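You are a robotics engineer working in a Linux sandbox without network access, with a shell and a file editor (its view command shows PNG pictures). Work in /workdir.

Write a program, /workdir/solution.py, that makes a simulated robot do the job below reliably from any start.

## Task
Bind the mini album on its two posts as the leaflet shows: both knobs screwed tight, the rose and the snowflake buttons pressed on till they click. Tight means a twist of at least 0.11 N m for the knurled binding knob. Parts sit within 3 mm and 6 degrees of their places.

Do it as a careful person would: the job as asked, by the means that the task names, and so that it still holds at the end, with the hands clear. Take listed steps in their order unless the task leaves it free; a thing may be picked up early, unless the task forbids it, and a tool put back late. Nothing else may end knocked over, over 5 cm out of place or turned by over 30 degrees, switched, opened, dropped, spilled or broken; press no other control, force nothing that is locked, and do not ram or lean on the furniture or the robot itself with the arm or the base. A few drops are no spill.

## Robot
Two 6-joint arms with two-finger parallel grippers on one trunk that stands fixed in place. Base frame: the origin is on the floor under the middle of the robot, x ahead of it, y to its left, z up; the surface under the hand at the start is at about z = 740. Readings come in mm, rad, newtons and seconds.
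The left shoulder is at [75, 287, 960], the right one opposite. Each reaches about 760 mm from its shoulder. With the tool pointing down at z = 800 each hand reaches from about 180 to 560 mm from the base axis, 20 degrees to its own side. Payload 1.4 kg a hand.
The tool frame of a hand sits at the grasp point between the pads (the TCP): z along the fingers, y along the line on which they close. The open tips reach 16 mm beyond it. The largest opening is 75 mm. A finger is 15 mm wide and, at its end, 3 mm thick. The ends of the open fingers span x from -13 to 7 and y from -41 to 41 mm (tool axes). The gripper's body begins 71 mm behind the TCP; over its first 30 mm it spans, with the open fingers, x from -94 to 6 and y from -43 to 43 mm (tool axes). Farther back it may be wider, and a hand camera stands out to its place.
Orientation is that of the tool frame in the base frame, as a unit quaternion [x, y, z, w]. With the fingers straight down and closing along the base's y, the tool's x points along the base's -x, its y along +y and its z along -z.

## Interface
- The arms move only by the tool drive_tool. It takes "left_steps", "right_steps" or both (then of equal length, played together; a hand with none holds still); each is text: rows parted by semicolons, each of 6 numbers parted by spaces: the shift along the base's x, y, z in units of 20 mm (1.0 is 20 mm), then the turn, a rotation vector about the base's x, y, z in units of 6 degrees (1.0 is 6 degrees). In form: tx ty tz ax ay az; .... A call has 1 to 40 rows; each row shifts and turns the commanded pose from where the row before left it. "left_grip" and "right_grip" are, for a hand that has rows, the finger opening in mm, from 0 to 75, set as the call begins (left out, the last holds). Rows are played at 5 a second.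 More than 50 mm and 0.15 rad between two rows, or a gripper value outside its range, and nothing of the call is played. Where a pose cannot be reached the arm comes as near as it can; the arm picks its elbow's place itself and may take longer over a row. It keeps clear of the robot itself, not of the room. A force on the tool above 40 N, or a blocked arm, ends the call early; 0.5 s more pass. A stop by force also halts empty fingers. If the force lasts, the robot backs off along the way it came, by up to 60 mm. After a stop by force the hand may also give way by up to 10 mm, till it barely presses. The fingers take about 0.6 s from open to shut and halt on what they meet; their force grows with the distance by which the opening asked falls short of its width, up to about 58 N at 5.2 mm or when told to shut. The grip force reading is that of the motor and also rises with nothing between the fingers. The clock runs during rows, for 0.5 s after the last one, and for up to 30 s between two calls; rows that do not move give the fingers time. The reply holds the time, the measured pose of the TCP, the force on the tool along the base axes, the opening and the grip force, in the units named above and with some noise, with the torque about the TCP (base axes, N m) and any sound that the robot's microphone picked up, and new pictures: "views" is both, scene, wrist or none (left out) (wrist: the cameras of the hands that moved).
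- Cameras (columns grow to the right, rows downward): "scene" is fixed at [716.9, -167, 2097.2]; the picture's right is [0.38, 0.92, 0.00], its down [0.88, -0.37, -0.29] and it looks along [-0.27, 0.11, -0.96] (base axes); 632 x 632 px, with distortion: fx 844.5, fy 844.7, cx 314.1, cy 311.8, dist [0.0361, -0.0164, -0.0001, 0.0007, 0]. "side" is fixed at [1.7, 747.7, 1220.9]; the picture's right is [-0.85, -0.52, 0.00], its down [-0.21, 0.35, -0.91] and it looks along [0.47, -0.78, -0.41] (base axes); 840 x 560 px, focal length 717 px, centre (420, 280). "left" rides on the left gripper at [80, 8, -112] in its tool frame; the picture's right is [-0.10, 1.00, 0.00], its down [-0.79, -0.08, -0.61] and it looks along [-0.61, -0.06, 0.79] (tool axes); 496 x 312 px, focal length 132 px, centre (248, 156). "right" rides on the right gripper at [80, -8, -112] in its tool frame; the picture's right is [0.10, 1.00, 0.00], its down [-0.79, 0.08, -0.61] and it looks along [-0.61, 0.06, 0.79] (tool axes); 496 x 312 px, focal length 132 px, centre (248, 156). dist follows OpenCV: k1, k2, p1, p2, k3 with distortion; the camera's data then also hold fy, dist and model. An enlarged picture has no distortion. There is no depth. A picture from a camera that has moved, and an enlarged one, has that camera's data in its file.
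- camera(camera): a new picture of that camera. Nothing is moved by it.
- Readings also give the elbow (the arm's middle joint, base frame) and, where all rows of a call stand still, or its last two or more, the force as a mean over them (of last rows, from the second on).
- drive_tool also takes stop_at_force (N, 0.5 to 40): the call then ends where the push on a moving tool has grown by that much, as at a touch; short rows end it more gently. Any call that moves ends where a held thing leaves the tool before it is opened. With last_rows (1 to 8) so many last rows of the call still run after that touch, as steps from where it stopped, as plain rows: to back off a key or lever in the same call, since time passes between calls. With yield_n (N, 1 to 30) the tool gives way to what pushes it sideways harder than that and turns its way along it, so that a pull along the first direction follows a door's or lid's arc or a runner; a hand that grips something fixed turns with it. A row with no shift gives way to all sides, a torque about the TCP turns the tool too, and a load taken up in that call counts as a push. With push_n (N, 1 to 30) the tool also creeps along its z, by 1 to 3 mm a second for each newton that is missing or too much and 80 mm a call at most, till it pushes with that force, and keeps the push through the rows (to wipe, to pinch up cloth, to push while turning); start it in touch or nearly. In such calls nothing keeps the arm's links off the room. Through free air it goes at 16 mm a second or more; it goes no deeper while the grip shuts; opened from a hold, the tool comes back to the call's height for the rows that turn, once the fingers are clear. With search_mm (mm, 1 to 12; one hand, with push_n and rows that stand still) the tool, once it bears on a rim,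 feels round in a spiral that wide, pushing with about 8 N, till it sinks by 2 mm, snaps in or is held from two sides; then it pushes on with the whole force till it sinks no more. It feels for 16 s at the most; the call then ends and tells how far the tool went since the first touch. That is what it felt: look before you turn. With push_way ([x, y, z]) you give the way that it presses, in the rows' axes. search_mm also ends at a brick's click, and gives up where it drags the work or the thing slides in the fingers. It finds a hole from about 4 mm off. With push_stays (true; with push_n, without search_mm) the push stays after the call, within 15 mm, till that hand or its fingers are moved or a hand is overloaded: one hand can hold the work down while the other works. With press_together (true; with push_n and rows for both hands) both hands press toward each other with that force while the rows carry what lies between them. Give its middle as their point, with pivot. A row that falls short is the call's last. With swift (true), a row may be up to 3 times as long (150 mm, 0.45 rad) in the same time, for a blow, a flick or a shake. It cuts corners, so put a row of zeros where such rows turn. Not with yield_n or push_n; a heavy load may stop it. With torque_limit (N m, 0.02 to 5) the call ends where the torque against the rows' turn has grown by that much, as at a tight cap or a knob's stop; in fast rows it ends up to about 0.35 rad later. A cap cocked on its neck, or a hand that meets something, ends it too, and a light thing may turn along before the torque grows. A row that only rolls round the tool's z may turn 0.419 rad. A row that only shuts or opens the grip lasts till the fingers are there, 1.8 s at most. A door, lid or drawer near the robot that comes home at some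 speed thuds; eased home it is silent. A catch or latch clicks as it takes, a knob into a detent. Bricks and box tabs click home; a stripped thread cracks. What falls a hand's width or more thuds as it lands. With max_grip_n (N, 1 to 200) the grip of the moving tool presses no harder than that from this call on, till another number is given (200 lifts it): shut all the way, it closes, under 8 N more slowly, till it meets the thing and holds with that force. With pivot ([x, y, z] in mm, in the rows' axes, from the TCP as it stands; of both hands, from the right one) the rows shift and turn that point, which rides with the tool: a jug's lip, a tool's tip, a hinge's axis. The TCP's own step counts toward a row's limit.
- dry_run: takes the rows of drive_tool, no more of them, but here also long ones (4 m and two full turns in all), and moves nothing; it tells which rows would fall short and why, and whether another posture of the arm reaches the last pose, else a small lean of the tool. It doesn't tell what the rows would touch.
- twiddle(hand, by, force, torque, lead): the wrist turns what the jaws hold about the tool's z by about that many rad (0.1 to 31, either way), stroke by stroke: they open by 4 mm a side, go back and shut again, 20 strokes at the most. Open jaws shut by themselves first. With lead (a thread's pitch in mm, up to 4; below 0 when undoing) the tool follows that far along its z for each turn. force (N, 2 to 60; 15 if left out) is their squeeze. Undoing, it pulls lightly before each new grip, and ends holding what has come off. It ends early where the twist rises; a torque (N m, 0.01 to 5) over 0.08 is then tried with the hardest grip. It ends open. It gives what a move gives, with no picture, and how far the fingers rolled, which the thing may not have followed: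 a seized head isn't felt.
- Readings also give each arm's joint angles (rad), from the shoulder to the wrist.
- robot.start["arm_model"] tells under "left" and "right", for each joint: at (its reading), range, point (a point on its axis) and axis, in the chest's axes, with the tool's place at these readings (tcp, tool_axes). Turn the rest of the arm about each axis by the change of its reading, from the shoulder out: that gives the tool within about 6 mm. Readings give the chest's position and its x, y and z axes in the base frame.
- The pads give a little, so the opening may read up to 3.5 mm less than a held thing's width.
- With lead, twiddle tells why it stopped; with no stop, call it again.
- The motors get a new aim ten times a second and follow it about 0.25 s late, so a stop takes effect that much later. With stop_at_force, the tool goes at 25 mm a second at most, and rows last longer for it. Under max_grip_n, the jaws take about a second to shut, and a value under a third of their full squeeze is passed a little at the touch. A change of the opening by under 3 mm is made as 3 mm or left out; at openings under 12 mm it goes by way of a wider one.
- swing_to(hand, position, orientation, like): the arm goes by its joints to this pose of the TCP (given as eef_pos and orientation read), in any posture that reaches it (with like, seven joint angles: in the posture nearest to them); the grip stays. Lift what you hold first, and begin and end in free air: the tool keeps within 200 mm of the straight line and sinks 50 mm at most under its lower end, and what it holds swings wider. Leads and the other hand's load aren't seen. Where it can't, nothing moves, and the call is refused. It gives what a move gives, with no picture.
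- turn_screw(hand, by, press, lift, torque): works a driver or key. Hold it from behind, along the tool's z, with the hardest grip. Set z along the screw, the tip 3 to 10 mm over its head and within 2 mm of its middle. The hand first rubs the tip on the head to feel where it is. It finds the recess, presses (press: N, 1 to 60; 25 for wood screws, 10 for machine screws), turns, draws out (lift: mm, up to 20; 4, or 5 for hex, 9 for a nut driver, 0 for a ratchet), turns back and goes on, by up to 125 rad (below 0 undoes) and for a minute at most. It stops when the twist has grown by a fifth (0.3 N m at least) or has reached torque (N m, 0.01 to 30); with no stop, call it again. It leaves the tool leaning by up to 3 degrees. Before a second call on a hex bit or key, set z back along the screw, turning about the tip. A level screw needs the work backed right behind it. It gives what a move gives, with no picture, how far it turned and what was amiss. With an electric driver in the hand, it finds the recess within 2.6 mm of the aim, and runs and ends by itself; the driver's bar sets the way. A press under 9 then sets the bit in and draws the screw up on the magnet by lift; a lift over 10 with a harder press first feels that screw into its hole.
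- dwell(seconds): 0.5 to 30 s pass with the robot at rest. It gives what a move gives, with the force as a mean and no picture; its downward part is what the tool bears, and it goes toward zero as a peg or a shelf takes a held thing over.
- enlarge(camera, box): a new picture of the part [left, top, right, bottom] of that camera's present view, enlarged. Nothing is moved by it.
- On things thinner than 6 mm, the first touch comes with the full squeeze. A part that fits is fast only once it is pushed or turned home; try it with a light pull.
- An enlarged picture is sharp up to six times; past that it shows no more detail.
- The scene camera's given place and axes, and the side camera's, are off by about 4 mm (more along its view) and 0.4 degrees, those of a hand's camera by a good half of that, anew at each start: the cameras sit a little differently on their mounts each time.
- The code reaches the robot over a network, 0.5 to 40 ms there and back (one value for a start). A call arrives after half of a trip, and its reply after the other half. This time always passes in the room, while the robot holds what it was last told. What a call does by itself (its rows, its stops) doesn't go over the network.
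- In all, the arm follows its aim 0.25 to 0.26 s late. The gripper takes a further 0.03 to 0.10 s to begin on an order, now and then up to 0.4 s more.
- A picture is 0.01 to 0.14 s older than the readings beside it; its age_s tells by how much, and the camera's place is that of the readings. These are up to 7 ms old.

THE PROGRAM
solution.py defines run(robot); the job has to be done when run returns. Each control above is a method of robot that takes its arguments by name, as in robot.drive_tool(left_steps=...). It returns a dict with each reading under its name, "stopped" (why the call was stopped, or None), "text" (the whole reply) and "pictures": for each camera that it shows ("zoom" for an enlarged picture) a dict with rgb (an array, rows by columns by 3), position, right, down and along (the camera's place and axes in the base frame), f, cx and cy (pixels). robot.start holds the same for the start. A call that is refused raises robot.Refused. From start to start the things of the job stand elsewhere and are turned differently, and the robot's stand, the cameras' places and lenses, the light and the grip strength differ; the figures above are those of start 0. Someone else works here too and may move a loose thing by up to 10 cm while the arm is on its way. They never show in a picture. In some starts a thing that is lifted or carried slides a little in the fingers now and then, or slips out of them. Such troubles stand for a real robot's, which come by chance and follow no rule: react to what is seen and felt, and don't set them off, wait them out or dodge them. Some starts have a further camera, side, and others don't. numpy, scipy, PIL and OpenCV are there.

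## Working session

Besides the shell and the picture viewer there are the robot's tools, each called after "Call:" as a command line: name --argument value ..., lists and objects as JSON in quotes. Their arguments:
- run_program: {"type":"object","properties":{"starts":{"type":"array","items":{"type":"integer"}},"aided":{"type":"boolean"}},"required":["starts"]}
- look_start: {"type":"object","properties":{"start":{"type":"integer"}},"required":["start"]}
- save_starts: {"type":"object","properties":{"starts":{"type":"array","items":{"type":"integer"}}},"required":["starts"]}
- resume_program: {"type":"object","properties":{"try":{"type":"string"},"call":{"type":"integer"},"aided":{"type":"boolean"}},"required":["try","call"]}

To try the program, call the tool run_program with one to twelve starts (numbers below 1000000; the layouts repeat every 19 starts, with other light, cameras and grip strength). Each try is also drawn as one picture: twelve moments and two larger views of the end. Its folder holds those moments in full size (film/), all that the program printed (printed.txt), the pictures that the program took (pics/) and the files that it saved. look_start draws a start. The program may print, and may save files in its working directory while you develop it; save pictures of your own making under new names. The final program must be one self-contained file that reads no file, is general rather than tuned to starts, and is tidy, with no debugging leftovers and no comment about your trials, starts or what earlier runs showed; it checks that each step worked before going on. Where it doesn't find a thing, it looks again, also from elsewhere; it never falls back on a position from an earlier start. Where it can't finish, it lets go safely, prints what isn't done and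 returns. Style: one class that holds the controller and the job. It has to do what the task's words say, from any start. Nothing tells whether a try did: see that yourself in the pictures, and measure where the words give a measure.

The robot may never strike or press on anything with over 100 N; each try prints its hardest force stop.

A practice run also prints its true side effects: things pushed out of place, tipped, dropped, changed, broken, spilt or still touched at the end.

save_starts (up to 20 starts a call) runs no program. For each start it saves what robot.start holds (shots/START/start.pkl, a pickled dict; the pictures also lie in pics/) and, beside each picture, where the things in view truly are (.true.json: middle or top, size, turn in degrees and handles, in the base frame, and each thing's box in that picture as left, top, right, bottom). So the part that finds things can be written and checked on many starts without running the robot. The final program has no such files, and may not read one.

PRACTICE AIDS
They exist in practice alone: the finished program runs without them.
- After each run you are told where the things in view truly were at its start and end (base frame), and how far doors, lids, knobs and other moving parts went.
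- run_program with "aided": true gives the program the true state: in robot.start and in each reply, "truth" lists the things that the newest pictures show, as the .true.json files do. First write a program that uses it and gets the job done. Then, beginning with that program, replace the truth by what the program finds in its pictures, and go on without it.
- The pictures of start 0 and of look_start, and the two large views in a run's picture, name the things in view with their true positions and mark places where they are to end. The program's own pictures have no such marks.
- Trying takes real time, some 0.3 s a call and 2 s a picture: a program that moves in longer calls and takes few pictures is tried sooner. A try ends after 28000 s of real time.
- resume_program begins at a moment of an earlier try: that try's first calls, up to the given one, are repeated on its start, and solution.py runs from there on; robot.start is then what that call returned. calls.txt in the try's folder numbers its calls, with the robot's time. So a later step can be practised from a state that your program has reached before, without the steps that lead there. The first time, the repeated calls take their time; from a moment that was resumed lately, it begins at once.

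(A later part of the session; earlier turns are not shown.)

```bash
cd /workdir && cat src/d_arm.py
```

```text
class AlbumBinder:
    """Controller and job. The world frame is the base frame as the scene camera sees it."""

    def __init__(self, robot):
        self.robot = robot
        self.reading, self.scene = robot.start, robot.start['pictures']['scene']
        self.left, self.right = self.new_arm('left', 1), self.new_arm('right', -1)
        self.jig, self.stack, self.snaps = None, 2.5, 0
        self.todo = SHEETS + [kind for kind, _ in SEATS]
        self.loose, self.fitted, self.racks, self.tried = [], [], [], []

    def trace(self, *what):
        pass

    # ------------------------------------------------------------ kinematics

    def new_arm(self, name, side):
        start = self.robot.start
        model, chest = start['arm_model'][name], frame(start['chest position'])
        axes = np.array(model['axis'])[JOINTS]
        tool_axes = Rotation.from_matrix(np.array(model['tool_axes']).T).as_matrix()
        arm = SimpleNamespace(
            name=name, side=side, zero=np.array(model['at'])[JOINTS], range=np.array(model['range'])[JOINTS],
            points=put(chest, np.array(model['point'])[JOINTS]), axes=axes / np.linalg.norm(axes, axis=1)[:, None],
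            home=chest @ frame(model['tcp'], tool_axes), play=np.zeros(6), way=np.zeros(6), grip=75.0,
            held=None, part=None,
            hidden=np.r_[np.zeros(18), -PLAY, np.zeros(12)], doubt=np.diag(DOUBT ** 2), looked_from=None,
            lag=np.c_[np.zeros(6), FRICTION, np.zeros(6)], lag_doubt=np.array([np.diag([.008, .002, .008]) ** 2] * 6))
        arm.range[2, 0] = .3  # a straight elbow can't be steered
        arm.q, arm.command = arm.zero.copy(), arm.home.copy()
        arm.picture = start['pictures'][name]
        arm.mount = inv(arm.home) @ camera_pose(arm.picture)
        return arm

    @staticmethod
    def linkage(arm, q):
        """Tool pose that the motors read at q, its Jacobian, and the lever of the hand's weight on each joint."""
        R, t, axes, points = np.eye(3), np.zeros(3), np.zeros((6, 3)), np.zeros((6, 3))
        for i in range(6):
            axes[i], points[i] = R @ arm.axes[i], R @ arm.points[i] + t
            R = R @ rot(arm.axes[i] * (q[i] - arm.zero[i]))
            t = points[i] - R @ arm.points[i]
        T = frame(t, R) @ arm.home
        lever = np.cross(axes, put(T, (-44, 0, -140)) - points)[:, 2] / 400
        return T, np.vstack([np.cross(axes, T[:3, 3] - points).T, axes.T]), lever

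    def true_tool(self, arm, q, play):
        """Where the tool truly is at motor angles q, with the Jacobians by q and by the hidden errors."""
        stand, zero, sag, slack, seat, rest = arm.hidden.reshape(6, 6)
        lever = self.linkage(arm, q)[2]
        T, J, _ = self.linkage(arm, q + zero + sag * lever + slack * play)
        swing = T[:3, 3] - arm.points[0]
        T = moved(T @ twist(seat + rest), np.r_[stand[:3] + np.cross(stand[3:], swing), stand[3:]])
        by_stand, by_seat = np.eye(6), np.kron(np.eye(2), T[:3, :3])
        by_stand[:3, 3:] = -skew(swing)
        return T, J, np.hstack([by_stand, J, J * lever, J * play, by_seat, by_seat])

    def tool(self, arm):
        return self.true_tool(arm, arm.q, arm.play)[0]

    def solve(self, arm, target, q, play):
        """Motor angles near q that take the tool as near to a true pose as it gets, and the miss in mm."""
        weight, (low, high) = np.array([1, 1, 1, 200, 200, 200.]), arm.range.T + [[.03], [-.03]]
        for _ in range(40):
            T, J, _ = self.true_tool(arm, q, play)
            error, J = gap(T, target) * weight, J * weight[:, None]
            for _ in range(2):
                step = np.linalg.solve(J.T @ J + (4 + 3 * size(error)) * np.eye(6), J.T @ error)
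                J[:, (q <= low) & (step < 0) | (q >= high) & (step > 0)] = 0
            if size(error) < .02 or size(step) < 1e-5:
                break
            q = np.clip(q + step / max(1, np.abs(step).max() / .4), low, high)
        return q, size(error)

    def elbow(self, arm, *poses):
        """The least bend of the elbow over these poses; zero if one is out of reach."""
        q = np.array([np.arctan2(300 - arm.side * poses[0][1, 3], poses[0][0, 3] - 60), .8, 1.3, .9, 1.4, -1.])
        bends = []
        for T in poses:
            q, miss = self.solve(arm, T, q, np.zeros(6))
            if miss > .5:
                return 0
            bends.append(q[2])
        return min(bends)

    def note(self, reply):
        """Takes in a reply: the motor angles that best suit both the joint and the pose readings."""
        self.reading = reply
        self.snaps += any(sound in str(reply.get('heard')) for sound in ('snap', 'click'))
        weight = np.array([5, 5, 5, 1000, 1000, 1000.])
        for arm in (self.left, self.right):
            q = self.read(arm, 'joint angles')[JOINTS]
            T, J, _ = self.linkage(arm, q)
            J = J * weight[:, None]
            q += np.linalg.solve(J.T @ J + 1e6 * np.eye(6), J.T @ (weight * gap(T, self.read_pose(arm))))
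            arm.play = np.clip(arm.play + np.where(np.abs(q - arm.q) > .001, q - arm.q, 0) / .0027, -1, 1)
            arm.q = q
        return reply

    def read(self, arm, what):
        return np.array(self.reading[f'{arm.name}_{what}'])

    def read_pose(self, arm):
        return frame(self.read(arm, 'eef_pos'), Rotation.from_quat(self.read(arm, 'orientation')).as_matrix())

    # ------------------------------------------------------------ motion

    def send(self, arm, commands, grip=None, **options):
        """Plays commanded motor angles, five a second; None stands still."""
        rows, last = [], arm.command
        for q in commands:
            T = last if q is None else self.linkage(arm, q)[0]
            step = gap(last, T)
            count = int(max(size(step[:3]) / 48, size(step[3:]) / .145) / (3 if options.get('swift') else 1)) + 1
            rows += [np.r_[step[:3] / 20, np.degrees(step[3:]) / 6] / count] * count
            last = T
        if grip is not None:
            arm.grip = options[arm.name + '_grip'] = float(np.clip(grip, 0, 75))
        for first in range(0, len(rows), 40):
            options[arm.name + '_steps'] = ';'.join(' '.join(f'{v:.6f}' for v in row) for row in rows[first:first + 40])
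            reply = self.note(self.robot.drive_tool(**options))
            if reply['stopped']:
                arm.command = self.read_pose(arm)
                return reply['stopped']
            if 'out of reach' in reply['text']:
                self.start_afresh(arm)
                raise Blocked(arm)
        arm.command = last
        return None

    def start_afresh(self, arm):
        """Rows count from the commanded pose; after a call that was cut short, this makes that pose known again."""
        arm.command = self.read_pose(arm)
        with suppress(self.robot.Refused):
            self.note(self.robot.swing_to(hand=arm.name, position=self.read(arm, 'eef_pos').tolist(),
                                          orientation=self.read(arm, 'orientation').tolist(),
                                          like=self.read(arm, 'joint angles').tolist()))

    def lead(self, arm, q, way):
        """How far the command must lie ahead of q, against friction and weight, when the joints move that way."""
        return (arm.lag * np.c_[np.ones(6), way, self.linkage(arm, q)[2]]).sum(1)

    def learn_lag(self, arm, command, way):
        """Learns from how far the joints have stayed behind, unless that is so far that something holds them."""
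        _, J, lever = self.linkage(arm, arm.q)
        features, scatter = np.c_[np.ones(6), way, lever], np.linalg.norm(np.linalg.pinv(J)[:, :3], axis=1)
        surprise = command - arm.q - (arm.lag * features).sum(1)
        usual = .025 + 2 * scatter + 3 * np.sqrt(np.einsum('ji,jik,jk->j', features, arm.lag_doubt, features))
        if (np.abs(surprise) > usual + arm.lag[:, 1] * (way == 0)).any():
            return
        for j in np.flatnonzero(np.abs(way) == 1):
            f, P = features[j], arm.lag_doubt[j] + np.diag([.0007 ** 2, 0, 0])
            gain = P @ f / (f @ P @ f + .003 ** 2 + scatter[j] ** 2)
            arm.lag[j] += gain * np.clip(surprise[j], -.012, .012)
            arm.lag_doubt[j] = P - np.outer(gain, f @ P)

    def follow(self, arm, poses, grip=None, free=True, wait=False, **options):
        """Leads the tool through true poses, one each fifth of a second; with `wait`, once the fingers have moved."""
        q, way, went = arm.q, arm.way, np.zeros(6)
        commands = [None] * wait
        for T in poses:
            ahead = self.solve(arm, T, q, way)[0]
            way = np.clip(way + (ahead - q) / .004, -1, 1)
            went = np.where(went * (ahead - q) < 0, 0, went) + ahead - q
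            q = ahead
            commands.append(q + self.lead(arm, q, way))
        stopped = self.send(arm, commands + commands[-1:], grip, **options)
        arm.way = way
        if free:
            if stopped or size((self.tool(arm) - poses[-1])[:3, 3]) > 35:
                self.start_afresh(arm)
                raise Blocked(arm)
            self.learn_lag(arm, commands[-1], np.where(np.abs(went) > .025, way, 0))
        return stopped

    def glide(self, arm, *targets, speed=200, **options):
        """Straight moves through the targets, eased at both ends, that give the shoulder a wide berth."""
        corners = [self.tool(arm), *targets]
        legs = [gap(a, b) for a, b in zip(corners, corners[1:])]
        ends = np.cumsum([0] + [max(size(leg[:3]), 250 * size(leg[3:]), 1e-3) for leg in legs])
        berth = min(200, *(size(T[:2, 3] - arm.points[0, :2]) for T in corners))
        count = int(ends[-1] / speed * 5 * 1.4) + 4
        poses = []
        for t in np.arange(1, count + 1) / count:
            s = ends[-1] * t * t * (3 - 2 * t)
            i = min(np.searchsorted(ends, s, 'right'), len(legs)) - 1
            T = moved(corners[i], legs[i] * (s - ends[i]) / (ends[i + 1] - ends[i]))
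            away = (T[:3, 3] - arm.points[0]) * (1, 1, 0)
            poses.append(frame(away * max(0, berth / size(away) - 1)) @ T)
        return self.follow(arm, poses, **options)

    def hold_still(self, arm, rows=1, **options):
        return self.send(arm, [None] * rows, **options)

    def unload(self, arm):
        """Commands the arm to where it is, so that it presses on nothing."""
        arm.way = np.zeros(6)
        self.send(arm, [arm.q + self.lead(arm, arm.q, arm.way)] * 2)

    def swing_onto(self, arm, point, goal, joints):
        """Motor angles that take `point` (a pose in the tool's frame) to the goal when only these joints move.

        The shoulder alone answers for the height, two more joints for the place, a fourth for the heading.
        """
        q, play = arm.q.copy(), arm.play.copy()
        play[1], rows = 1, {1: [2], 3: [0, 1, 2], 4: [0, 1, 2, 5]}[len(joints)]
        for _ in range(3):
            T, J, _ = self.true_tool(arm, q, play)
            J[:3] -= skew(T[:3, :3] @ point[:3, 3]) @ J[3:]
            miss = gap(T @ point, goal)
            q[joints] += np.linalg.solve(J[rows][:, joints], miss[rows])
        return q, miss, J

    def aim(self, arm, point, goal, spread=0, height=6, tolerance=.55):
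        """Sets the wrist so that lowering the shoulder alone takes `point` onto the goal; gives the miss that is left.

        The joints stick and slip by a millimetre or so; those that are off are backed off and eased in again.
        """
        posture = self.solve(arm, raised(goal, height) @ inv(point), arm.q, arm.play)[0]
        trim, count = np.zeros(6), np.zeros(6)
        for attempt in range(9):
            miss = self.swing_onto(arm, point, goal, [1])[1]
            above = (self.tool(arm) @ point)[2, 3] - goal[2, 3]
            error = max(size(miss[:2]), spread * abs(miss[5]))
            if error < tolerance + .07 * attempt and 1.5 < above < height + 5 or error > 6 and attempt > 2:
                break
            q, _, J = self.swing_onto(arm, point, goal, [1, 3, 4, 5] if spread else [1, 3, 4])
            q[1] += height / J[2, 1]
            effect = np.abs(q - arm.q) * (np.linalg.norm(J[:2] - np.outer(J[:2, 1], J[2]) / J[2, 1], axis=0)
                                          + spread * np.abs(J[5]))
            moving = effect > min(.6 * tolerance, .99 * effect.max())
            moving[1] = not 3 < above < height + 4
            way = np.where(J[2] > 0, -1, 1) * moving
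            q = np.where(moving, q - (way - arm.play) * arm.hidden[18:24], np.clip(arm.q, posture - .008, posture + .008))
            command, back = q + self.lead(arm, q, way) + trim * moving, way * (2 * arm.lag[:, 1] + .014)
            self.send(arm, [command - back * share for share in (1, 1, .6, .3, .12, .04, 0, 0)])
            arm.play[moving], arm.way = way[moving], way * 1.0
            count += moving
            trim += np.clip(q - arm.q, -.008, .008) * moving / (count + 1.5)
            self.trace('aim', arm, dict(miss=miss, above=above, off=(arm.q - q) * 1e3, moving=moving))
        self.miss = self.swing_onto(arm, point, goal, [1])[1]  # dev
        return size(self.swing_onto(arm, point, goal, [1])[1][:2])

    def dip(self, arm, point, goal, depth):
        """Lowers the shoulder alone, towards `depth` under the goal; gives the height reached over the goal."""
        start, end = arm.q, self.swing_onto(arm, point, raised(goal, -depth), [1])[0]
        arm.way = np.eye(6)[1]
        steps = [start + (end - start) * share for share in (.3, .65, 1, 1)]
        self.send(arm, [q + self.lead(arm, q, arm.way) for q in steps])
        return (self.tool(arm) @ point)[2, 3] - goal[2, 3]

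    # ------------------------------------------------------------ looking with a hand camera

    def zoom(self, arm, points, margin=8):
        """Enlarged picture of the hand camera around points given in its frame."""
        uv = pixels(arm.picture, np.asarray(points))
        full = np.array(arm.picture['rgb'].shape[1::-1])
        half = full / 2 * np.clip(((np.ptp(uv, axis=0) + 2 * margin) / full).max(), 1 / 6, 1)
        middle = np.clip((uv.min(0) + uv.max(0)) / 2, half, full - half)
        box = [int(round(v)) for v in (*(middle - half), *(middle + half))]
        return self.robot.enlarge(camera=arm.name, box=box)['pictures']['zoom']

    def twice(self, look, *what):
        """A picture taken while a joint still slips misleads, so a look that fails is repeated at rest."""
        if look(*what):
            return True
        self.note(self.robot.dwell(seconds=.5))
        return look(*what)

    def camera(self, arm):
        return self.tool(arm) @ arm.mount

    def finger_solids(self, arm):
        width = float(self.read(arm, 'width'))
        return [put(inv(arm.mount), (piece + (0, width / 2, 0)) * (1, side, 1)) for piece in FINGER for side in (1, -1)]

    def age_calibration(self, arm):
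        """The local rest of the calibration holds only near the place where it was seen."""
        here = self.linkage(arm, arm.q)[0]
        way = gap(here, here if arm.looked_from is None else arm.looked_from)
        keep = np.r_[np.ones(30), [np.exp(-(3 + size(way[:3]) + 200 * size(way[3:])) / 80)] * 6]
        arm.hidden *= keep
        arm.doubt = arm.doubt * np.outer(keep, keep) + np.diag((1 - keep ** 2) * DOUBT ** 2)
        arm.looked_from = here

    def sight_jacobian(self, arm, seen):
        """World pose of a thing seen at `seen`, and how the hidden errors move it in its own axes."""
        T, _, H = self.true_tool(arm, arm.q, arm.play)
        world = T @ arm.mount @ seen
        carry = np.eye(6)
        carry[:3, 3:] = -skew(world[:3, 3] - T[:3, 3])
        return world, np.kron(np.eye(2), world[:3, :3].T) @ carry @ H

    def calibrate(self, arm, fit, known, free=()):
        """Corrects the hidden errors by a thing seen whose pose is known, but for the `free` components."""
        noise = np.linalg.inv(fit.info + 1e-6 * np.eye(6)) + np.diag([.1] * 3 + [.0008] * 3) ** 2
        used = [i for i in range(6) if i not in free]
        before = arm.hidden.copy()
        for _ in range(3):
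            world, H = self.sight_jacobian(arm, fit.T)
            target = lying(*world[:2, 3], known[2, 3], heading(world)) if free else known
            H = H[used]
            gain = arm.doubt @ H.T @ np.linalg.inv(H @ arm.doubt @ H.T + noise[np.ix_(used, used)])
            arm.hidden = before + gain @ (untwist(inv(world) @ target)[used] + H @ (arm.hidden - before))
        arm.doubt = arm.doubt - gain @ H @ arm.doubt
```

```bash
cd /workdir && cat src/e_sheets.py
```

```text
    def centre_fingers(self, arm):
        """Finds the open fingertips in the hand camera, which tells how the camera truly sits."""
        T, width = inv(arm.mount), float(self.read(arm, 'width'))
        pic = self.zoom(arm, put(T, block(-10, 5, -width / 2 - 8, width / 2 + 8, -15, 18)), 3)
        fit = best_fit(pic, finger_model(width), T, [(x, y, 0) for x in (-3, 0, 3) for y in (-3, 0, 3)],
                       prior=np.diag([1e-3] * 3 + [1e6] * 3), reaches=(12, 8, 5, 3, 2))
        self.trace('fingers', arm, pic, fit, T)
        if fit.share > .75:
            arm.mount = inv(fit.T)
        return fit.share > .75

    def obstacles(self, arm):
        """What hides things from the hand camera: the fingers, what they hold, and the stack on the jig."""
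        solids = self.finger_solids(arm)
        if arm.held is not None:
            solids += [put(inv(arm.mount) @ arm.held, solid) for solid in arm.part.solids]
        return solids

    def look_at_jig(self, arm, lost=False):
        """Corrects the arm's calibration by a look at the jig."""
        self.age_calibration(arm)
        model, T = jig_model(self.stack), inv(self.camera(arm)) @ self.jig
        pic = self.zoom(arm, put(T, block(-50, 50, -80, 80, 0, 0)), 25 if lost else 6)
        stack = [put(T, block(-29, 29, -55, 55, 2.5, self.stack + 4))] * (self.stack > 3)
        hidden = shade(pic, self.obstacles(arm) + stack)
        leans = ((0, 0), (.09, 0), (-.09, 0), (0, .09), (0, -.09)) if lost else ((0, 0),)
        guesses = [inv(arm.mount) @ turn(x, y) @ arm.mount @ T @ frame((0, 0, z))
                   for x, y in leans for z in ((0, -8, 8) if lost else (0, -4, 4))]
        span, yaws = (40, np.arange(-3, 4) * .05) if lost else (10, (-.02, 0, .02))
        found = [search_edges(pic, model, guess, 2, span, yaws, 2 if lost else 1, hidden) for guess in guesses]
        starts = [T] + [pose for _, pose in sorted(found, key=lambda item: -item[0])[:3]]
        fit = max((fit_edges(pic, model, start, hidden=hidden, reaches=(8, 5, 3, 2, 2)) for start in starts),
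                  key=lambda fit: fit.score)
        self.trace('jig', arm, pic, fit, T, hidden)
        seen = fit.score > 30 and fit.share > (.6 if fit.score > 45 else .7)
        if seen:
            self.calibrate(arm, fit, self.jig)
        return seen

    def lean_for(self, arm, place, alpha, heights=(0,), bend=.7):
        """The least lean, forward or else sideways too, with which the hand gets to these heights over a place."""
        options = []
        for more, beta in product((0, .15, .3), np.radians(np.arange(0, 50, 2))):
            G = grip_pose(arm.side, alpha + more, beta)
            options.append((self.elbow(arm, *[raised(place, h) @ G for h in heights]), G))
            if options[-1][0] > bend:
                break
        return max(options, key=lambda option: option[0])[1]

    def calibrate_on_jig(self, arm):
        centred, seen = False, 0
        for x, y, z, alpha, yaw in CALIBRATION_VIEWS * 2:
            place = self.jig @ lying(x, y * arm.side, z, np.radians(yaw) * arm.side)
            with suppress(Blocked):
                self.glide(arm, place @ self.lean_for(arm, place, np.radians(alpha)), grip=75)
            centred = centred or self.centre_fingers(arm)
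            seen += self.twice(self.look_at_jig, arm, seen < 3)
            if seen == len(CALIBRATION_VIEWS):
                break
        self.rest(arm)
        if seen < 3:
            raise Stuck(f'the {arm.name} hand camera does not find the jig')

    def look_at_sheet(self, arm, part, span):
        """Finds a sheet within `span` of where it is thought to be: on a rack, on the table or aslant."""
        self.age_calibration(arm)
        model, T = sheet_model(part.kind), inv(self.camera(arm)) @ part.pose
        pic = self.zoom(arm, put(T, np.vstack(part.solids)), 3 + span * .7)
        hidden, fits = shade(pic, self.finger_solids(arm)), []
        for z, x, y in SLANTS if span > 10 else SLANTS[:1]:
            start = search_edges(pic, model, T @ frame((0, 0, z)) @ turn(x, y), 2.5, span, np.arange(-4, 5) * .03,
                                 hidden=hidden)[1]
            fits.append(best_fit(pic, model, start, [(0, y, 0) for y in (-2.5, 0, 2.5)], hidden=hidden,
                                 prior=np.diag([.01] * 3 + [1000] * 2 + [10])))
            if fits[-1].share > .85:
                break
        fit = max(fits, key=lambda fit: fit.score)
        self.trace(part.kind, arm, pic, fit, T, hidden)
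        if fit.share < .6:
            return False
        seen = self.camera(arm) @ fit.T
        level = TABLE if seen[2, 3] < (TABLE + RAILS) / 2 else RAILS
        if abs(seen[2, 3] - level) < 5 and tilt(seen) < .04 and (part.floor < RAILS or level == TABLE):
            self.calibrate(arm, fit, frame((0, 0, level)), (0, 1, 5))
            seen = self.camera(arm) @ fit.T
            part.pose, part.floor = lying(*seen[:2, 3], level, heading(seen)), min(part.floor, level)
        else:
            part.pose, part.floor = seen, seen[2, 3]
        return True

    def look_at_held(self, arm, afresh=False):
        """Finds how the held sheet sits in the fingers. Its distance is told well only against the bare table."""
        model, T = sheet_model(arm.part.kind), inv(arm.mount) @ arm.held
        pic = self.zoom(arm, put(T, np.vstack(arm.part.solids)), 6)
        hidden, prior = shade(pic, self.finger_solids(arm)), np.diag([.01] * 3 + [100, 100, 100])
        sight = inv(T)[:3, 3] / size(T[:3, 3])
        prior[:3, :3] += np.outer(sight, sight) * (.5 if afresh else 100)
        if arm.part.kind == 'spacer':
            prior[4, 4] = 1e6
        starts = [T @ frame((0, y, z)) for y, z in ((0, 0), (-2, 2), (2, -2), (-2, -2), (2, 2), (0, 5), (0, -5))]
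        starts += [T @ turn(x, y) for x, y in ((.08, 0), (-.08, 0), (0, -.15), (0, -.3)) if prior[4, 4] < 1e3 or not y]
        fits = [fit_edges(pic, model, start, prior, hidden=hidden, mean=T) for start in starts]
        fit = max(fits, key=lambda fit: fit.score + 2 * (fit is fits[0]))
        self.trace('held', arm, pic, fit, T, hidden)
        if fit.share > (.6 if fit.score > 55 else .7):
            arm.held = arm.mount @ fit.T

    def hover(self, arm, part, height, grip):
        """Travels to where the hand camera sees a part well."""
        place = lying(*part.pose[:3, 3], heading(part.pose))
        view = raised(place, height) @ self.lean_for(arm, place, .3, [height])
        self.travel(arm, view, grip=grip)

    def travel(self, arm, target, **options):
        """Goes over the posts' height and keeps in front of the leaflet, which stands behind the jig."""
        first, last = [raised(T, max(0, CLEAR - put(T, FINGER_CORNER)[2])) for T in (self.tool(arm), target)]
        corners, lane = [first, last], self.jig[0, 3] + 60
        if abs(first[1, 3] - last[1, 3]) > 60:
            corners[1:1] = [frame((min(0, lane - T[0, 3]), 0, 0)) @ T for T in (first, last) if T[0, 3] > lane]
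        return self.glide(arm, *corners, target, **options)

    def rest(self, arm):
        target = frame((300, 290 * arm.side, 900)) @ grip_pose(arm.side, .26)
        if size((target - self.tool(arm))[:3, 3]) > 40:
            self.travel(arm, target, speed=300)

    def make_way(self, arm, place):
        """Takes the other hand out of this one's way to a place."""
        other = self.right if arm is self.left else self.left
        if arm.side * place[1, 3] < -110:
            self.stand_aside(other, ASIDE[0])
        elif other.side * self.tool(other)[1, 3] < 450:
            self.rest(other)

    def settle(self, arm, target, tolerance=1.5, **options):
        """Goes to a pose nearby, and corrects until the tool is over it."""
        aim = target
        for _ in range(4):
            self.glide(arm, aim, speed=60, **options)
            miss = gap(self.tool(arm), target)
            if size(miss[:2]) < tolerance:
                break
            aim = frame(miss[:3] / 2) @ aim

    def holds(self, arm, width, tolerance=8):
        return abs(self.read(arm, 'width') + 1.1 - width) < tolerance

    def check_hold(self, arm, width):
        if not self.holds(arm, width):
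            raise Lost

    def camera_clear(self, arm, tool):
        """Whether the hand camera stays above the album and whatever stands beside the work."""
        camera = (tool @ arm.mount)[:3, 3]
        over_jig = (np.abs(put(inv(self.jig), camera)[:2]) < (65, 90)).all()
        return camera[2] > (830 if over_jig else 820 if abs(camera[1]) > 300 else 795)

    def setbacks(self, arm, alpha):
        """A cost for trying again what hasn't worked at this step."""
        return self.tried.count(arm.name) + 2 * self.tried.count((arm.name, alpha))

    # ------------------------------------------------------------ pages, spacers and cover

    def plan_sheet_grip(self, arm, part, onto=None):
        """The most upright grip that reaches the sheet, and the posts or another place, with the elbow well bent."""
        best, options = None, []
        for alpha, beta in product((20, 25, 30, 35), (0, 3, 6, 8, 12, 16, 20, 24)):
            grip = sheet_grip(part, arm.side, np.radians(alpha), np.radians(beta), 0 if onto else self.stack)
            if grip:
                grip.alpha = alpha
                grip.beta = beta  # dev
                grip.cost = ((alpha - 20) / 8) ** 2 + beta / 4 + 2 * grip.by_pad + self.setbacks(arm, alpha)
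                options.append(grip)
        over = onto.pose if onto else self.jig @ frame(POSTS.mean(0) + (-HOLES[part.kind], 0, 8))
        for grip in sorted(options, key=lambda grip: grip.cost):
            taking = part.pose @ grip.pose
            if best and grip.cost > best.cost or not self.camera_clear(arm, taking):
                continue
            bends = self.elbow(arm, taking, raised(taking, 20)), self.elbow(arm, over @ grip.pose)
            grip.cost += 50 * max(0, .8 - bends[0]) ** 2 + 50 * max(0, (.8 if onto else 1.15) - bends[1]) ** 2
            grip.bends = bends  # dev
            if min(bends) > .45 and (not best or grip.cost < best.cost):
                best = grip
        return best

    def plan_fetch(self, part):
        """The arm and the grip for a sheet, and the place to move it to first if no grip reaches the posts."""
        arms = sorted((self.left, self.right), key=lambda arm: -arm.side * (part.pose - self.jig)[1, 3])
        plans = []
        for arm in arms:
            grip = self.plan_sheet_grip(arm, part)
            plans += [(arm, grip, None)] * bool(grip)
            if grip and grip.cost < 7:
                break
        if plans:
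            return min(plans, key=lambda plan: plan[1].cost)
        for place in self.vacant_places(part):
            if any(self.plan_sheet_grip(arm, place) for arm in arms):
                for arm in arms:
                    grip = self.plan_sheet_grip(arm, part, place)
                    if grip:
                        return arm, grip, place
        raise Stuck(f'the {part.kind} sheet is out of reach')

    def vacant_places(self, part):
        """The empty places on the racks that suit a sheet, with those nearest to the jig first."""
        places = [new_part(part.kind, place.pose, place.floor) for place in self.racks
                  if (place.kind == 'spacer') == (part.kind == 'spacer')
                  and all(size((place.pose - other.pose)[:2, 3]) > 35 for other in self.loose if other is not part)]
        return sorted(places, key=lambda place: size((place.pose - self.jig)[:2, 3]))

    def take_sheet(self, arm, part, grip):
        """Picks a sheet up; False if it lies otherwise than the grip was planned for, or the grip went wrong."""
        planned = part.pose
        self.hover(arm, part, 55, grip.width + 14)
        if not self.twice(self.look_at_sheet, arm, part, 20):
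            raise Lost
        if abs((part.pose - planned)[2, 3]) > 2 or abs(tilt(part.pose) - tilt(planned)) > .04:
            return False
        self.glide(arm, part.pose @ grip.approach @ grip.pose)
        if not self.twice(self.look_at_sheet, arm, part, 6):
            raise Lost
        self.settle(arm, part.pose @ grip.approach @ grip.pose, 2)
        target = part.pose @ grip.pose
        self.glide(arm, raised(target, -grip.press), speed=60, free=False)
        self.trace('down', arm, dict(miss=gap(target, self.tool(arm))))
        if (self.tool(arm) - target)[2, 3] < 4:
            self.hold_still(arm, 3, grip=0, max_grip_n=32)
        self.trace('shut', arm, dict(miss=gap(target, self.tool(arm)), w=self.read(arm, 'width') - grip.width))
        if not self.holds(arm, grip.width, 2):
            self.let_go(arm, 35)
            return False
        held = inv(self.tool(arm)) @ part.pose
        arm.part, arm.held = part, frame((0, inv(grip.pose)[1, 3] - held[1, 3], 0)) @ held
        self.glide(arm, raised(self.tool(arm), 30), speed=100)
        self.check_hold(arm, grip.width)
        self.look_at_held(arm, afresh=True)
        return True

    def set_down(self, arm, place):
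        """Puts what the hand holds down at a place."""
        part = arm.part
        self.travel(arm, raised(place.pose, 20) @ inv(arm.held))
        self.glide(arm, raised(place.pose, -1) @ inv(arm.held), speed=60, free=False)
        self.let_go(arm, 35)
        part.pose, part.floor = place.pose, place.floor

    def thread_sheet(self, arm, grip):
        """Puts the held sheet's holes over the posts and takes it down as far as it goes."""
        holes, depth = frame((HOLES[arm.part.kind], 0, 0)), POSTS[0, 2] - grip.release
        tips = self.jig @ frame(POSTS.mean(0))

        def over(height, x=0):
            return frame((x, 0, height)) @ tips @ inv(arm.held @ holes)

        def height():
            return (self.tool(arm) @ arm.held @ holes - tips)[2, 3]

        self.travel(arm, over(16))
        for shift in TRIALS:
            self.check_hold(arm, grip.width)
            self.look_at_held(arm)
            self.glide(arm, over(7), speed=60)
            if not self.twice(self.look_at_jig, arm):
                self.look_at_jig(arm, lost=True)
            goal = frame((*shift, 0)) @ tips
            if self.aim(arm, arm.held @ holes, goal, spread=36) > 4:
                break
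            z = self.dip(arm, arm.held @ holes, goal, 6)
            self.trace('dip', arm, dict(miss=self.miss, at=(self.tool(arm) @ arm.held @ holes - goal)[:2, 3], z=z))
            if z < -2 and self.holds(arm, grip.width):
                for level, x in ((-11, -2), (-17, 1), (-depth, 0)):
                    self.glide(arm, over(max(level, -depth), x), speed=40, free=False)
                    self.trace('deeper', arm, dict(offset=(self.tool(arm) @ arm.held @ holes - tips)[:3, 3], z=height()))
                    if height() > level + 5.5 or level <= -depth:
                        break
                if height() < (-4 if depth < 12 else -5.5):
                    return True
            self.glide(arm, over(14), speed=60, free=False)
        self.glide(arm, over(30), speed=60, free=False)
        return False

    def let_go(self, arm, rise):
        """Takes the load off the arm, opens the fingers and lifts the hand."""
        here = self.tool(arm)
        self.unload(arm)
        self.hold_still(arm, 2, grip=self.read(arm, 'width') + 11)
        arm.held = arm.part = None
        self.glide(arm, raised(here, rise), speed=100, free=False)

    def press_down(self, arm, thickness):
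        """Pushes the top sheet down the posts with the shut fingertips, as it may hang where the thread ends."""
        spot, tip = self.jig @ frame((23, 0, 0)), frame(FINGER_CORNER)
        lean = self.lean_for(arm, spot, .4, (self.stack, 55), 1.1)[:3, :3]
        passed = (self.stack + LEDGE) / 2 + thickness - 1

        def over(height, shift=(0, 0)):
            return spot @ frame((*shift, height), lean) @ inv(tip)

        def height():
            return (self.tool(arm) @ tip - spot)[2, 3]

        self.glide(arm, over(54), speed=100, grip=0)
        for shift in np.array([(-3, 0), (0, 3), (0, -3), (2, 0)] * 3):
            self.settle(arm, over(50))
            for drag in (shift, -shift / 2):
                self.glide(arm, over(LEDGE + thickness - 8, drag), speed=40, free=False)
                self.trace('tamp', arm, dict(offset=(self.tool(arm) @ tip - spot)[:3, 3]))
                if height() < LEDGE + thickness - 4.5:
                    self.glide(arm, over(self.stack + thickness - 3), speed=60, free=False)
                    self.trace('tamped', arm, dict(z=height() - self.stack - thickness))
                if height() < passed:
                    self.glide(arm, over(60), speed=100, free=False)
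                    return True
        self.glide(arm, over(60), speed=100, free=False)
        return thickness + self.stack > LEDGE - 2

    def bind_sheet(self, kind):
        """One attempt at putting the next sheet of this kind onto the posts."""
        part = max(self.located(kind), key=lambda part: part.pose[0, 3])
        arm, grip, place = self.plan_fetch(part)
        self.trace('plan', arm, dict(leans=(grip.alpha, grip.beta), cost=grip.cost, bends=grip.bends, relay=bool(place)))
        self.tried += [arm.name, (arm.name, grip.alpha)]
        self.make_way(arm, part.pose)
        if not self.take_sheet(arm, part, grip):
            return False
        if place or not self.thread_sheet(arm, grip):
            self.check_hold(arm, grip.width)
            self.set_down(arm, place or part)
            return False
        self.let_go(arm, max(10, self.jig[2, 3] + 62 - self.tool(arm)[2, 3]))
        thickness = 4 if kind == 'spacer' else 2.3
        if not self.press_down(arm, thickness):
            raise Stuck(f'the {kind} sheet hangs on the posts')
        self.stack += thickness
        self.loose = [other for other in self.loose if other is not part]
        self.trace('seated', arm, part)
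        return True
```

```bash
cd /workdir && cat src/f_round.py src/g_scene.py
```

```text
    # ------------------------------------------------------------ knobs, buttons and rose

    def surroundings(self, skip):
        """Boxes around the jig, the album, the racks and the round parts."""
        boxes = [(self.jig, block(-50, 50, -80, 80, -12, 3)), (self.jig, block(-29, 31, -57, 57, 0, self.stack))]
        boxes += [(self.jig, block(x - 3, x + 3, y - 3, y + 3, 0, z)) for x, y, z in POSTS]
        for place in self.racks:
            x, y = (23, 42) if place.kind == 'spacer' else (43, 38)
            boxes.append((place.pose, block(-x, x, -y, y, -12, 0)))
        return boxes + [(part.pose, part.solids[0]) for part in self.loose + self.fitted if part is not skip]

    def crowding(self, arm, tool, width, boxes):
        """A cost for coming near these boxes with the hand or its camera, and for what blocks the camera's view."""
        pieces = [(1 - share) * piece[:4] + share * piece[4:] for piece in FINGER for share in (0, .5, 1)]
        finger = np.vstack(pieces) + (0, width / 2, 0)
        camera, aim = (tool @ arm.mount)[:3, 3], put(tool, (0, 0, 10))
        points = np.vstack([put(tool, np.vstack([finger, finger * (1, -1, 1)])), camera, np.linspace(camera, aim, 20)])
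        gaps = np.min([distance(points, *box) for box in boxes], 0)
        hand, lens, sight = gaps[:-21].min(), gaps[-21] - 20, gaps[-20:]
        leaflet = distance(points[:-20], self.jig @ frame((140, 0, -12)) @ turn(y=.3), block(0, 90, -210, 210, 0, 300))
        return (max(0, 7 - hand) ** 2 / 2 + max(0, 15 - lens) ** 2 / 6 + 3 * (sight < np.linspace(10, 1, 20)).sum()
                + np.clip(15 - leaflet, 0, 30).mean() + max(0, abs(camera[1]) - max(390, abs(aim[1]))) / 5)

    def facing(self, arm, place, psi):
        """The place, turned so that its x leads away from the shoulder but for the angle psi."""
        x, y, _ = place[:3, 3] - arm.points[0]
        return lying(*place[:3, 3], np.arctan2(y, x) + psi)

    def best_facing(self, arm, part, place, alpha, bend, opening):
        """The cost and the angle of the best side from which to take or put a round part."""
        boxes, best = self.surroundings(part), (np.inf, 0)
        for psi in np.radians(sorted(range(-90, 91, 15), key=abs)):
            if psi ** 2 < best[0]:
                tool = self.facing(arm, place, psi) @ round_grip(arm.side, alpha)
                cost = psi ** 2 + self.crowding(arm, tool, 2 * ROUND[part.kind][0] + opening, boxes)
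                elbow = self.elbow(arm, tool, raised(tool, 30)) if cost < best[0] else 0
                if elbow > .45:
                    best = min(best, (cost + 50 * max(0, bend - elbow) ** 2, psi))
        return best

    def plan_carry(self, part, start, end, bend):
        """The arm, its lean and its angles for carrying a round part upright between two places."""
        best = SimpleNamespace(cost=np.inf)
        for alpha, arm in product(np.radians([20, 25, 15, 30, 35, 40, 45, 50]), (self.right, self.left)):
            cost = ((alpha - .35) / .17) ** 2 + self.setbacks(arm, alpha)
            if cost < best.cost:
                taking = self.best_facing(arm, part, start, alpha, .8, 16)
                if cost + taking[0] < best.cost:
                    putting = self.best_facing(arm, part, end, alpha, bend, 8)
                    plan = SimpleNamespace(cost=cost + taking[0] + putting[0], arm=arm, alpha=alpha, psi=taking[1],
                                           end=self.facing(arm, end, putting[1]))
                    best = min(best, plan, key=lambda plan: plan.cost)
        return best

    def free_spot(self, part):
        """The roomiest place on the table in front of the jig."""
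        spots = np.array([put(self.jig, (x, y, -12)) for x in range(-150, -89, 15) for y in range(-150, 91, 15)])
        room = np.min([distance(spots, *box) for box in self.surroundings(part)], 0)
        return frame(spots[np.argmax(np.minimum(room, 45) - np.abs(spots[:, 1]) / 20)])

    def look_at_round(self, arm, part, span, doubt):
        """Finds a round part within `span` of where it is thought to stand, at a height known to `doubt`."""
        radius, height, sign, _ = PATCHES[part.kind]
        T = inv(self.camera(arm)) @ part.pose
        pic = self.zoom(arm, put(T, block(-span - 14, span + 14, -span - 14, span + 14, 0, 14)), 2)
        album = put(inv(self.camera(arm)) @ self.jig, block(-29, 31, -57, 57, 0, self.stack + 12))
        hidden = shade(pic, self.finger_solids(arm) + [album] * bool(part.pose[2, 3] < RAILS + 10))
        uv = rectify(pic, T @ frame((0, 0, height)), span, .5)
        score = sample(patchiness(sign * warmth(pic['rgb']), radius * pic['f'] / T[2, 3]) * (hidden == 0), uv)
        start = T @ frame((*np.array(np.unravel_index(score.argmax(), score.shape)) / 2 - span, 0))
        fit = best_fit(pic, round_model(part.kind), start, [(x, 0, 0) for x in (-4, -2, 0, 2, 4)], hidden=hidden,
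                       prior=np.diag([1e-3, 1e-3, doubt ** -2] + [1e7] * 3), slack=2)
        self.trace(part.kind, arm, pic, fit, T, hidden)
        seen = fit.share > .6 or part.kind == 'rose' and fit.share > .2 and score.max() > .4
        if seen:
            part.pose = lying(*(self.camera(arm) @ fit.T)[:2, 3], part.pose[2, 3], heading(part.pose))
        return seen

    def look_at_carried(self, arm):
        """Finds where the held round part sits between the fingers, at the height at which it was gripped."""
        T = inv(arm.mount) @ arm.held
        pic = self.zoom(arm, put(T, arm.part.solids[0]), 4)
        hidden = shade(pic, self.finger_solids(arm))
        fit = best_fit(pic, round_model(arm.part.kind), T, [(x, 0, 0) for x in (0, -1.5, 1.5, -3, 3)], hidden=hidden,
                       mean=T, prior=np.diag([1e-3, .1, 30, 1e5, 1e5, 1e7]), reaches=(5, 3, 2, 2), slack=2)
        self.trace('carried', arm, pic, fit, T, hidden)
        if fit.share > .5:
            arm.held = arm.mount @ fit.T

    def look_at_cover(self, arm):
        """Where the front cover is seen, as it has some play on the posts."""
        to_camera = inv(self.camera(arm))
        T = to_camera @ self.jig @ COVER
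        pic = self.zoom(arm, put(T, block(-25, 25, -55, 55, 0, 10)), 4)
        hidden = shade(pic, self.obstacles(arm) + [put(to_camera @ part.pose, part.solids[0]) for part in self.fitted])
        fit = best_fit(pic, top_model(), T, [(0, 0, 0), (1.5, 0, 0), (-1.5, 0, 0), (0, 1.5, 0), (0, -1.5, 0)],
                       hidden=hidden, prior=np.diag([.01, .01, 3, 1e5, 1e5, 100]), reaches=(5, 3, 2, 2))
        self.trace('cover', arm, pic, fit, T, hidden)
        return self.camera(arm) @ (fit.T if fit.share > .6 else T)

    def touch_table(self, arm, target):
        """Lowers the fingertips onto the table; gives how far above the target they are thought to be there."""
        for depth in (5, 10, 15):
            self.glide(arm, raised(target, -depth), speed=50, free=False)
            self.trace('touch', arm, dict(miss=gap(target, self.tool(arm))))
            if (self.tool(arm) - target)[2, 3] > 3 - depth:
                break
        return (self.tool(arm) - target)[2, 3]

    def take_round(self, plan, part):
        """Picks a round part up with the fingertips level with its foot."""
        arm, grip, width = plan.arm, round_grip(plan.arm.side, plan.alpha), 2 * ROUND[part.kind][0]
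        part.pose = self.facing(arm, part.pose, plan.psi)
        self.travel(arm, raised(part.pose, 45) @ grip, grip=width + 16)
        if not self.twice(self.look_at_round, arm, part, 22, 1.5):
            raise Lost
        self.settle(arm, raised(part.pose, 20) @ grip, 3)
        if not self.twice(self.look_at_round, arm, part, 8, 1.5):
            raise Lost
        drift = np.zeros(3)
        for _ in range(4):
            self.settle(arm, frame((0, 0, 7) - drift) @ part.pose @ grip, 2)
            above = self.touch_table(arm, frame(-drift) @ part.pose @ grip)
            drift += (self.tool(arm) - part.pose @ grip)[:3, 3] * (.6, .6, 0)
            touched = new_part(part.kind, raised(part.pose, above))
            if above > 6 or not self.twice(self.look_at_round, arm, touched, 8, .3):
                break
            part.pose = raised(touched.pose, -above)
            held = inv(self.tool(arm)) @ touched.pose
            miss = (grip @ held)[:3, 3]
            self.trace('at', arm, dict(miss=np.r_[miss, 0, 0, 0]))
            if abs(miss[0]) < 2.2 and abs(miss[1]) < 4:
                self.hold_still(arm, 3, grip=0, max_grip_n=30)
                self.trace('shut', arm, dict(w=self.read(arm, 'width')))
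                if not self.holds(arm, width, 2.5):
                    break
                arm.part, arm.held = part, frame((0, -held[1, 3], 0)) @ held @ frame((0, 0, -.4))
                self.glide(arm, raised(self.tool(arm), 25), speed=100)
                self.check_hold(arm, width)
                self.look_at_carried(arm)
                return True
        self.let_go(arm, 35)
        return False

    def put_on(self, plan, seat):
        """Sets the held part onto its post or stud, and gives the pose of that tip; None if it won't go on."""
        arm, width = plan.arm, 2 * ROUND[plan.arm.part.kind][0]
        tip = lying(*put(self.jig @ COVER, seat), heading(plan.end))
        self.travel(arm, raised(tip, 28) @ inv(arm.held))
        self.check_hold(arm, width)
        if not self.twice(self.look_at_jig, arm):
            self.look_at_jig(arm, lost=True)
        self.settle(arm, raised(tip, 20) @ inv(arm.held), 4)
        for shift in ROUND_TRIALS:
            self.glide(arm, raised(tip, 7) @ inv(arm.held), speed=60)
            self.check_hold(arm, width)
            self.look_at_carried(arm)
            tip = lying(*put(self.look_at_cover(arm), seat), heading(plan.end))
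            goal = tip @ frame(np.multiply((*shift, 0), .7))
            if self.aim(arm, arm.held, goal, tolerance=.45) > 4:
                break
            z = self.dip(arm, arm.held, goal, 7)
            self.trace('dip', arm, dict(miss=self.miss, at=(self.tool(arm) @ arm.held - goal)[:2, 3], z=z))
            if z < -2 and self.holds(arm, width):
                return tip
            # The part has come down on the tip: that tells its height, and with it its place along the line of sight.
            arm.held = arm.held @ frame((0, 0, .9 * (np.clip(z, -.9, .1) - min(z, 4))))
        self.glide(arm, raised(self.tool(arm), 25), speed=60, free=False)
        return None

    def sweep(self, arm, axis, hand, end, step, press=0.0, **options):
        """Turns the hand about an upright axis to the angle `end`, pressing down on the way."""
        start = heading(inv(axis) @ self.tool(arm) @ inv(hand))
        count = int(abs(end - start) / step) + 3
        poses = [raised(axis, -press * (t < 1)) @ turn(z=start + (end - start) * t * (.6 + .4 * t * (3 - 2 * t))) @ hand
                 for t in np.arange(1, count + 1) / count]
        stopped = self.follow(arm, poses, wait=True, free=not press, **options)
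        return stopped, heading(inv(axis) @ self.tool(arm) @ inv(hand)) - start

    def stroke_ends(self, arm, axis, hand):
        """How far the hand can turn about the axis, clockwise and back."""
        ends = []
        for sign in (-1, 1):
            angles = sign * np.radians([60, 50, 40, 30, 20])
            ends.append(next((a for a in angles if self.elbow(arm, axis @ turn(z=a) @ hand) > .85), angles[-1]))
        return ends

    def regain_knob(self, arm, axis, hand, turns):
        """After a stroke that has missed the knob, makes sure that it is on its post and comes down around it again."""
        self.hold_still(arm, 2, grip=36)
        self.glide(arm, raised(self.tool(arm), 20), speed=60, free=False)
        self.start_afresh(arm)
        self.settle(arm, raised(axis, 22) @ hand, 2)
        knob = new_part('knob', raised(axis, 1.2 - PITCH * min(turns, 6)))
        if not self.twice(self.look_at_round, arm, knob, 6, 1.5):
            self.glide(arm, raised(self.tool(arm), 20))
            raise Lost
        self.glide(arm, axis @ hand, speed=60, free=False)

    def screw_tight(self, plan, tip):
        """Turns the knob down stroke by stroke until the torque stops it, and tries that once more with less."""
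        arm, hand, axis = plan.arm, round_grip(plan.arm.side, plan.alpha), raised(tip, -4.5)
        end, start = self.stroke_ends(arm, axis, hand)
        turns, stops, misses = -self.sweep(arm, axis, hand, end, .125, 4)[1] / (2 * np.pi), 0, 0
        self.unload(arm)
        arm.part = arm.held = None
        while turns < 12 and stops < 2 and misses < 4:
            lower = raised(axis, -.25 * min(turns, 6))
            self.sweep(arm, lower, hand, start, .25, grip=32, swift=True)
            force = dict(max_grip_n=200, torque_limit=TIGHT[bool(stops or misses)]) if turns > 5.2 else dict(max_grip_n=20)
            stopped, angle = self.sweep(arm, lower, hand, end, .125, 3, grip=0, **force)
            self.trace('stroke', arm, dict(turns=turns, angle=np.degrees(angle), w=self.read(arm, 'width'), stop=bool(stopped),
                                           at=(self.tool(arm) @ inv(hand) - axis)[:3, 3]))
            if self.holds(arm, 2 * ROUND['knob'][0], 3):
                stops = stops + 1 if 'torque' in str(stopped) else 0
                turns -= angle / (2 * np.pi)
            else:
                misses += 1
                self.regain_knob(arm, axis, hand, turns)
        self.let_go(arm, 40)
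        if not stops:
            raise Stuck('a knob does not get tight')
        return True

    def press_home(self, plan, tip, snaps):
        """Presses the held part straight down, harder and harder, until a snap beyond so many is heard."""
        arm = plan.arm
        for _ in range(3):
            arm.way = np.zeros(6)
            slack, (T, J, _) = arm.q + self.lead(arm, arm.q, arm.way), self.true_tool(arm, arm.q, arm.play)
            give = (J[:3] - skew(T[:3, :3] @ arm.held[:3, 3]) @ J[3:])[2] / STIFFNESS
            for force in (7, 12, 17, 22):
                stopped = self.send(arm, [slack - give * (force - less) for less in (3, 1.5, 0, 0, 0)])
                self.trace('press', arm, dict(f=force, F=self.read(arm, 'force'), snaps=self.snaps - snaps,
                                              at=(self.tool(arm) @ arm.held - tip)[:3, 3]))
                if stopped or self.snaps > snaps and force > 7:
                    break
            self.send(arm, [slack - give * force / 2, slack, slack])
            if self.snaps > snaps:
                self.let_go(arm, 40)
                return True
            if (self.tool(arm) @ arm.held - tip)[2, 3] > -2 or not self.holds(arm, 2 * ROUND[arm.part.kind][0]):
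                break
            pose = self.tool(arm) @ arm.held
            self.hold_still(arm, 2, grip=self.read(arm, 'width') + 8)
            self.glide(arm, raised(self.tool(arm), 3), speed=40, free=False)
            self.hold_still(arm, 3, grip=0, max_grip_n=45)
            arm.held = inv(self.tool(arm)) @ pose
        self.glide(arm, raised(self.tool(arm), 20), speed=60)
        return False

    def fit_round(self, kind, seat):
        """One attempt at fitting a knob, the rose or a button to its seat."""
        end = self.jig @ COVER @ frame(seat) @ frame((0, 0, 4))
        plan, part = min(((self.plan_carry(part, part.pose, end, 1.15), part) for part in self.located(kind)),
                         key=lambda choice: choice[0].cost)
        spot = None
        if plan.cost > 15:
            spot = self.free_spot(part)
            relay = self.plan_carry(part, part.pose, spot, .8)
            plan, spot = (relay, spot) if relay.cost + 8 < plan.cost else (plan, None)
        if plan.cost == np.inf:
            raise Stuck(f'the {kind} is out of reach')
        arm = plan.arm
        self.trace('plan', arm, dict(leans=np.degrees([plan.alpha, plan.psi]), cost=plan.cost, relay=spot is not None))
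        self.tried += [arm.name, (arm.name, plan.alpha)]
        self.make_way(arm, part.pose)
        if not self.take_round(plan, part):
            return False
        snaps = self.snaps
        tip = self.put_on(plan, seat) if spot is None else None
        if tip is None or not (self.screw_tight(plan, tip) if kind == 'knob' else self.press_home(plan, tip, snaps)):
            self.check_hold(arm, 2 * ROUND[kind][0])
            self.set_down(arm, part if spot is None else new_part(kind, plan.end))
            return False
        part.pose = self.jig @ COVER @ frame((*seat[:2], 2.4))
        self.loose = [other for other in self.loose if other is not part]
        self.fitted.append(part)
        return True

    # ------------------------------------------------------------ looking with the scene camera

    def stand_aside(self, arm, place):
        """Swings the hand out of the scene camera's view of the table."""
        x, y, z, yaw = place
        here, target = self.tool(arm), lying(x, y * arm.side, z, yaw * arm.side) @ FINGERS_DOWN
        if size((target - here)[:3, 3]) > 40:
            if here[2, 3] < 880:
                self.rest(arm)
            self.glide(arm, raised(self.tool(arm), max(0, 930 - self.tool(arm)[2, 3])), target, speed=300)

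    def top_view(self):
        """The table as from straight above at the height of the racks, one cell to the millimetre."""
        whole = self.scene
        x, y = np.meshgrid(np.arange(*AREA[0]), np.arange(*AREA[1]), indexing='ij')
        points = put(inv(camera_pose(whole)), np.stack([x, y, 0 * x + RAILS], -1))
        rgb, seen = np.zeros(x.shape + (3,), np.float32), in_picture(whole, pixels(whole, points), 1)
        for rows, cols in product(*[np.array_split(np.arange(n), parts) for n, parts in zip(x.shape, (2, 3))]):
            tile = np.ix_(rows, cols)
            uv = pixels(whole, points[tile][seen[tile]])
            if len(uv) > 100:
                box = np.clip([uv.min(0) - 8, uv.max(0) + 8], 0, whole['rgb'].shape[1::-1]).astype(int).ravel().tolist()
                pic = self.robot.enlarge(camera='scene', box=box)['pictures']['zoom']
                rgb[tile] = sample(pic['rgb'], pixels(pic, points[tile]))
        return new_view(rgb * seen[..., None], np.array(whole['position']))

    def survey(self, kinds, yaws):
        """Looks for the jig, and for as many parts of these kinds as are still to be fitted."""
        for attempt, place in enumerate(ASIDE):
            for arm in (self.left, self.right):
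                self.stand_aside(arm, place)
            view = self.top_view()
            self.trace('view', None, view)
            if self.jig is None:
                self.jig = next(iter(find_flat(view, 'jig', np.radians(np.arange(-12, 13, 1.5)), 1, 1.05)), None)
            for kind in kinds:
                count = self.todo.count(kind)
                if kind in ROUND:
                    places = find_round(view, kind, count, .3 - .03 * attempt)
                else:
                    places = find_flat(view, kind, yaws, count, 1.12 - .06 * attempt)
                if len(places) > sum(part.kind == kind for part in self.loose):
                    self.loose = [part for part in self.loose if part.kind != kind] + [new_part(kind, T) for T in places]
            kinds = [kind for kind in kinds if sum(part.kind == kind for part in self.loose) < self.todo.count(kind)]
            if self.jig is not None and not kinds:
                break
        if self.jig is None:
            raise Stuck('the jig is not to be seen')
        self.note_floors()

    def note_floors(self):
        """A rack has a bar under the near edge of its first sheet; a sheet that has fallen onto the jig lies on that."""
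        sheets = [part for part in self.loose if part.kind not in ROUND]
        for part in sheets:
            nearer = [put(inv(part.pose), other.pose[:3, 3]) for other in sheets if other is not part]
            if distance(part.pose[None, :3, 3], self.jig, block(-50, 50, -80, 80, -20, 60))[0] < 15:
                part.floor = RAILS
            elif part.pose[2, 3] == RAILS and not any(-100 < x < 0 and abs(y) < 30 for x, y, _ in nearer):
                part.floor = TABLE + 4

    def located(self, kind):
        """The loose parts of a kind; they are looked for if none is known."""
        if not any(part.kind == kind for part in self.loose):
            self.survey([kind], np.radians(np.arange(-90, 90, 3)))
        parts = [part for part in self.loose if part.kind == kind]
        if not parts:
            raise Stuck(f'no {kind} is to be seen')
        return parts

    # ------------------------------------------------------------ the job

    def persist(self, step, kind, *where):
        """Repeats a step until it has worked, in other ways after setbacks, and looks for its part again if that is lost."""
        self.tried = []
        for _ in range(12):
            try:
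                if step(kind, *where):
                    return self.todo.remove(kind)
            except Blocked as blocked:
                self.trace('blocked', self.left, dict(t=self.reading['t']))
                self.tried += [blocked.arm.name] * 5
                self.clear_hands()
                if blocked.arm.part:
                    raise
            except Lost:
                self.trace('lost', self.left, dict(t=self.reading['t']))
                self.loose = [part for part in self.loose if part.kind != kind]
                for arm in (self.left, self.right):
                    if arm.part:
                        self.let_go(arm, 35)
        raise Stuck(f'the {kind} would not go into place')

    def clear_hands(self):
        """Puts back whatever is still held, and takes both hands away from the work."""
        for arm in (self.left, self.right):
            with suppress(Blocked):
                if arm.part:
                    self.set_down(arm, arm.part)
                if self.tool(arm)[2, 3] < 880:
                    self.rest(arm)

    def run(self):
        try:
            self.survey(sorted(set(self.todo)), np.radians(np.arange(-30, 31, 3)))
            self.racks = [new_part(part.kind, part.pose, part.floor) for part in self.loose if part.kind not in ROUND]
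            for arm in (self.right, self.left):
                self.calibrate_on_jig(arm)
            for kind in SHEETS:
                self.persist(self.bind_sheet, kind)
            for kind, seat in SEATS:
                self.persist(self.fit_round, kind, seat)
        except (Stuck, self.robot.Refused) as trouble:
            print(f'Stopped: {trouble}. Not yet fitted: {", ".join(self.todo)}.')
        self.clear_hands()


def run(robot):
    AlbumBinder(robot).run()
```

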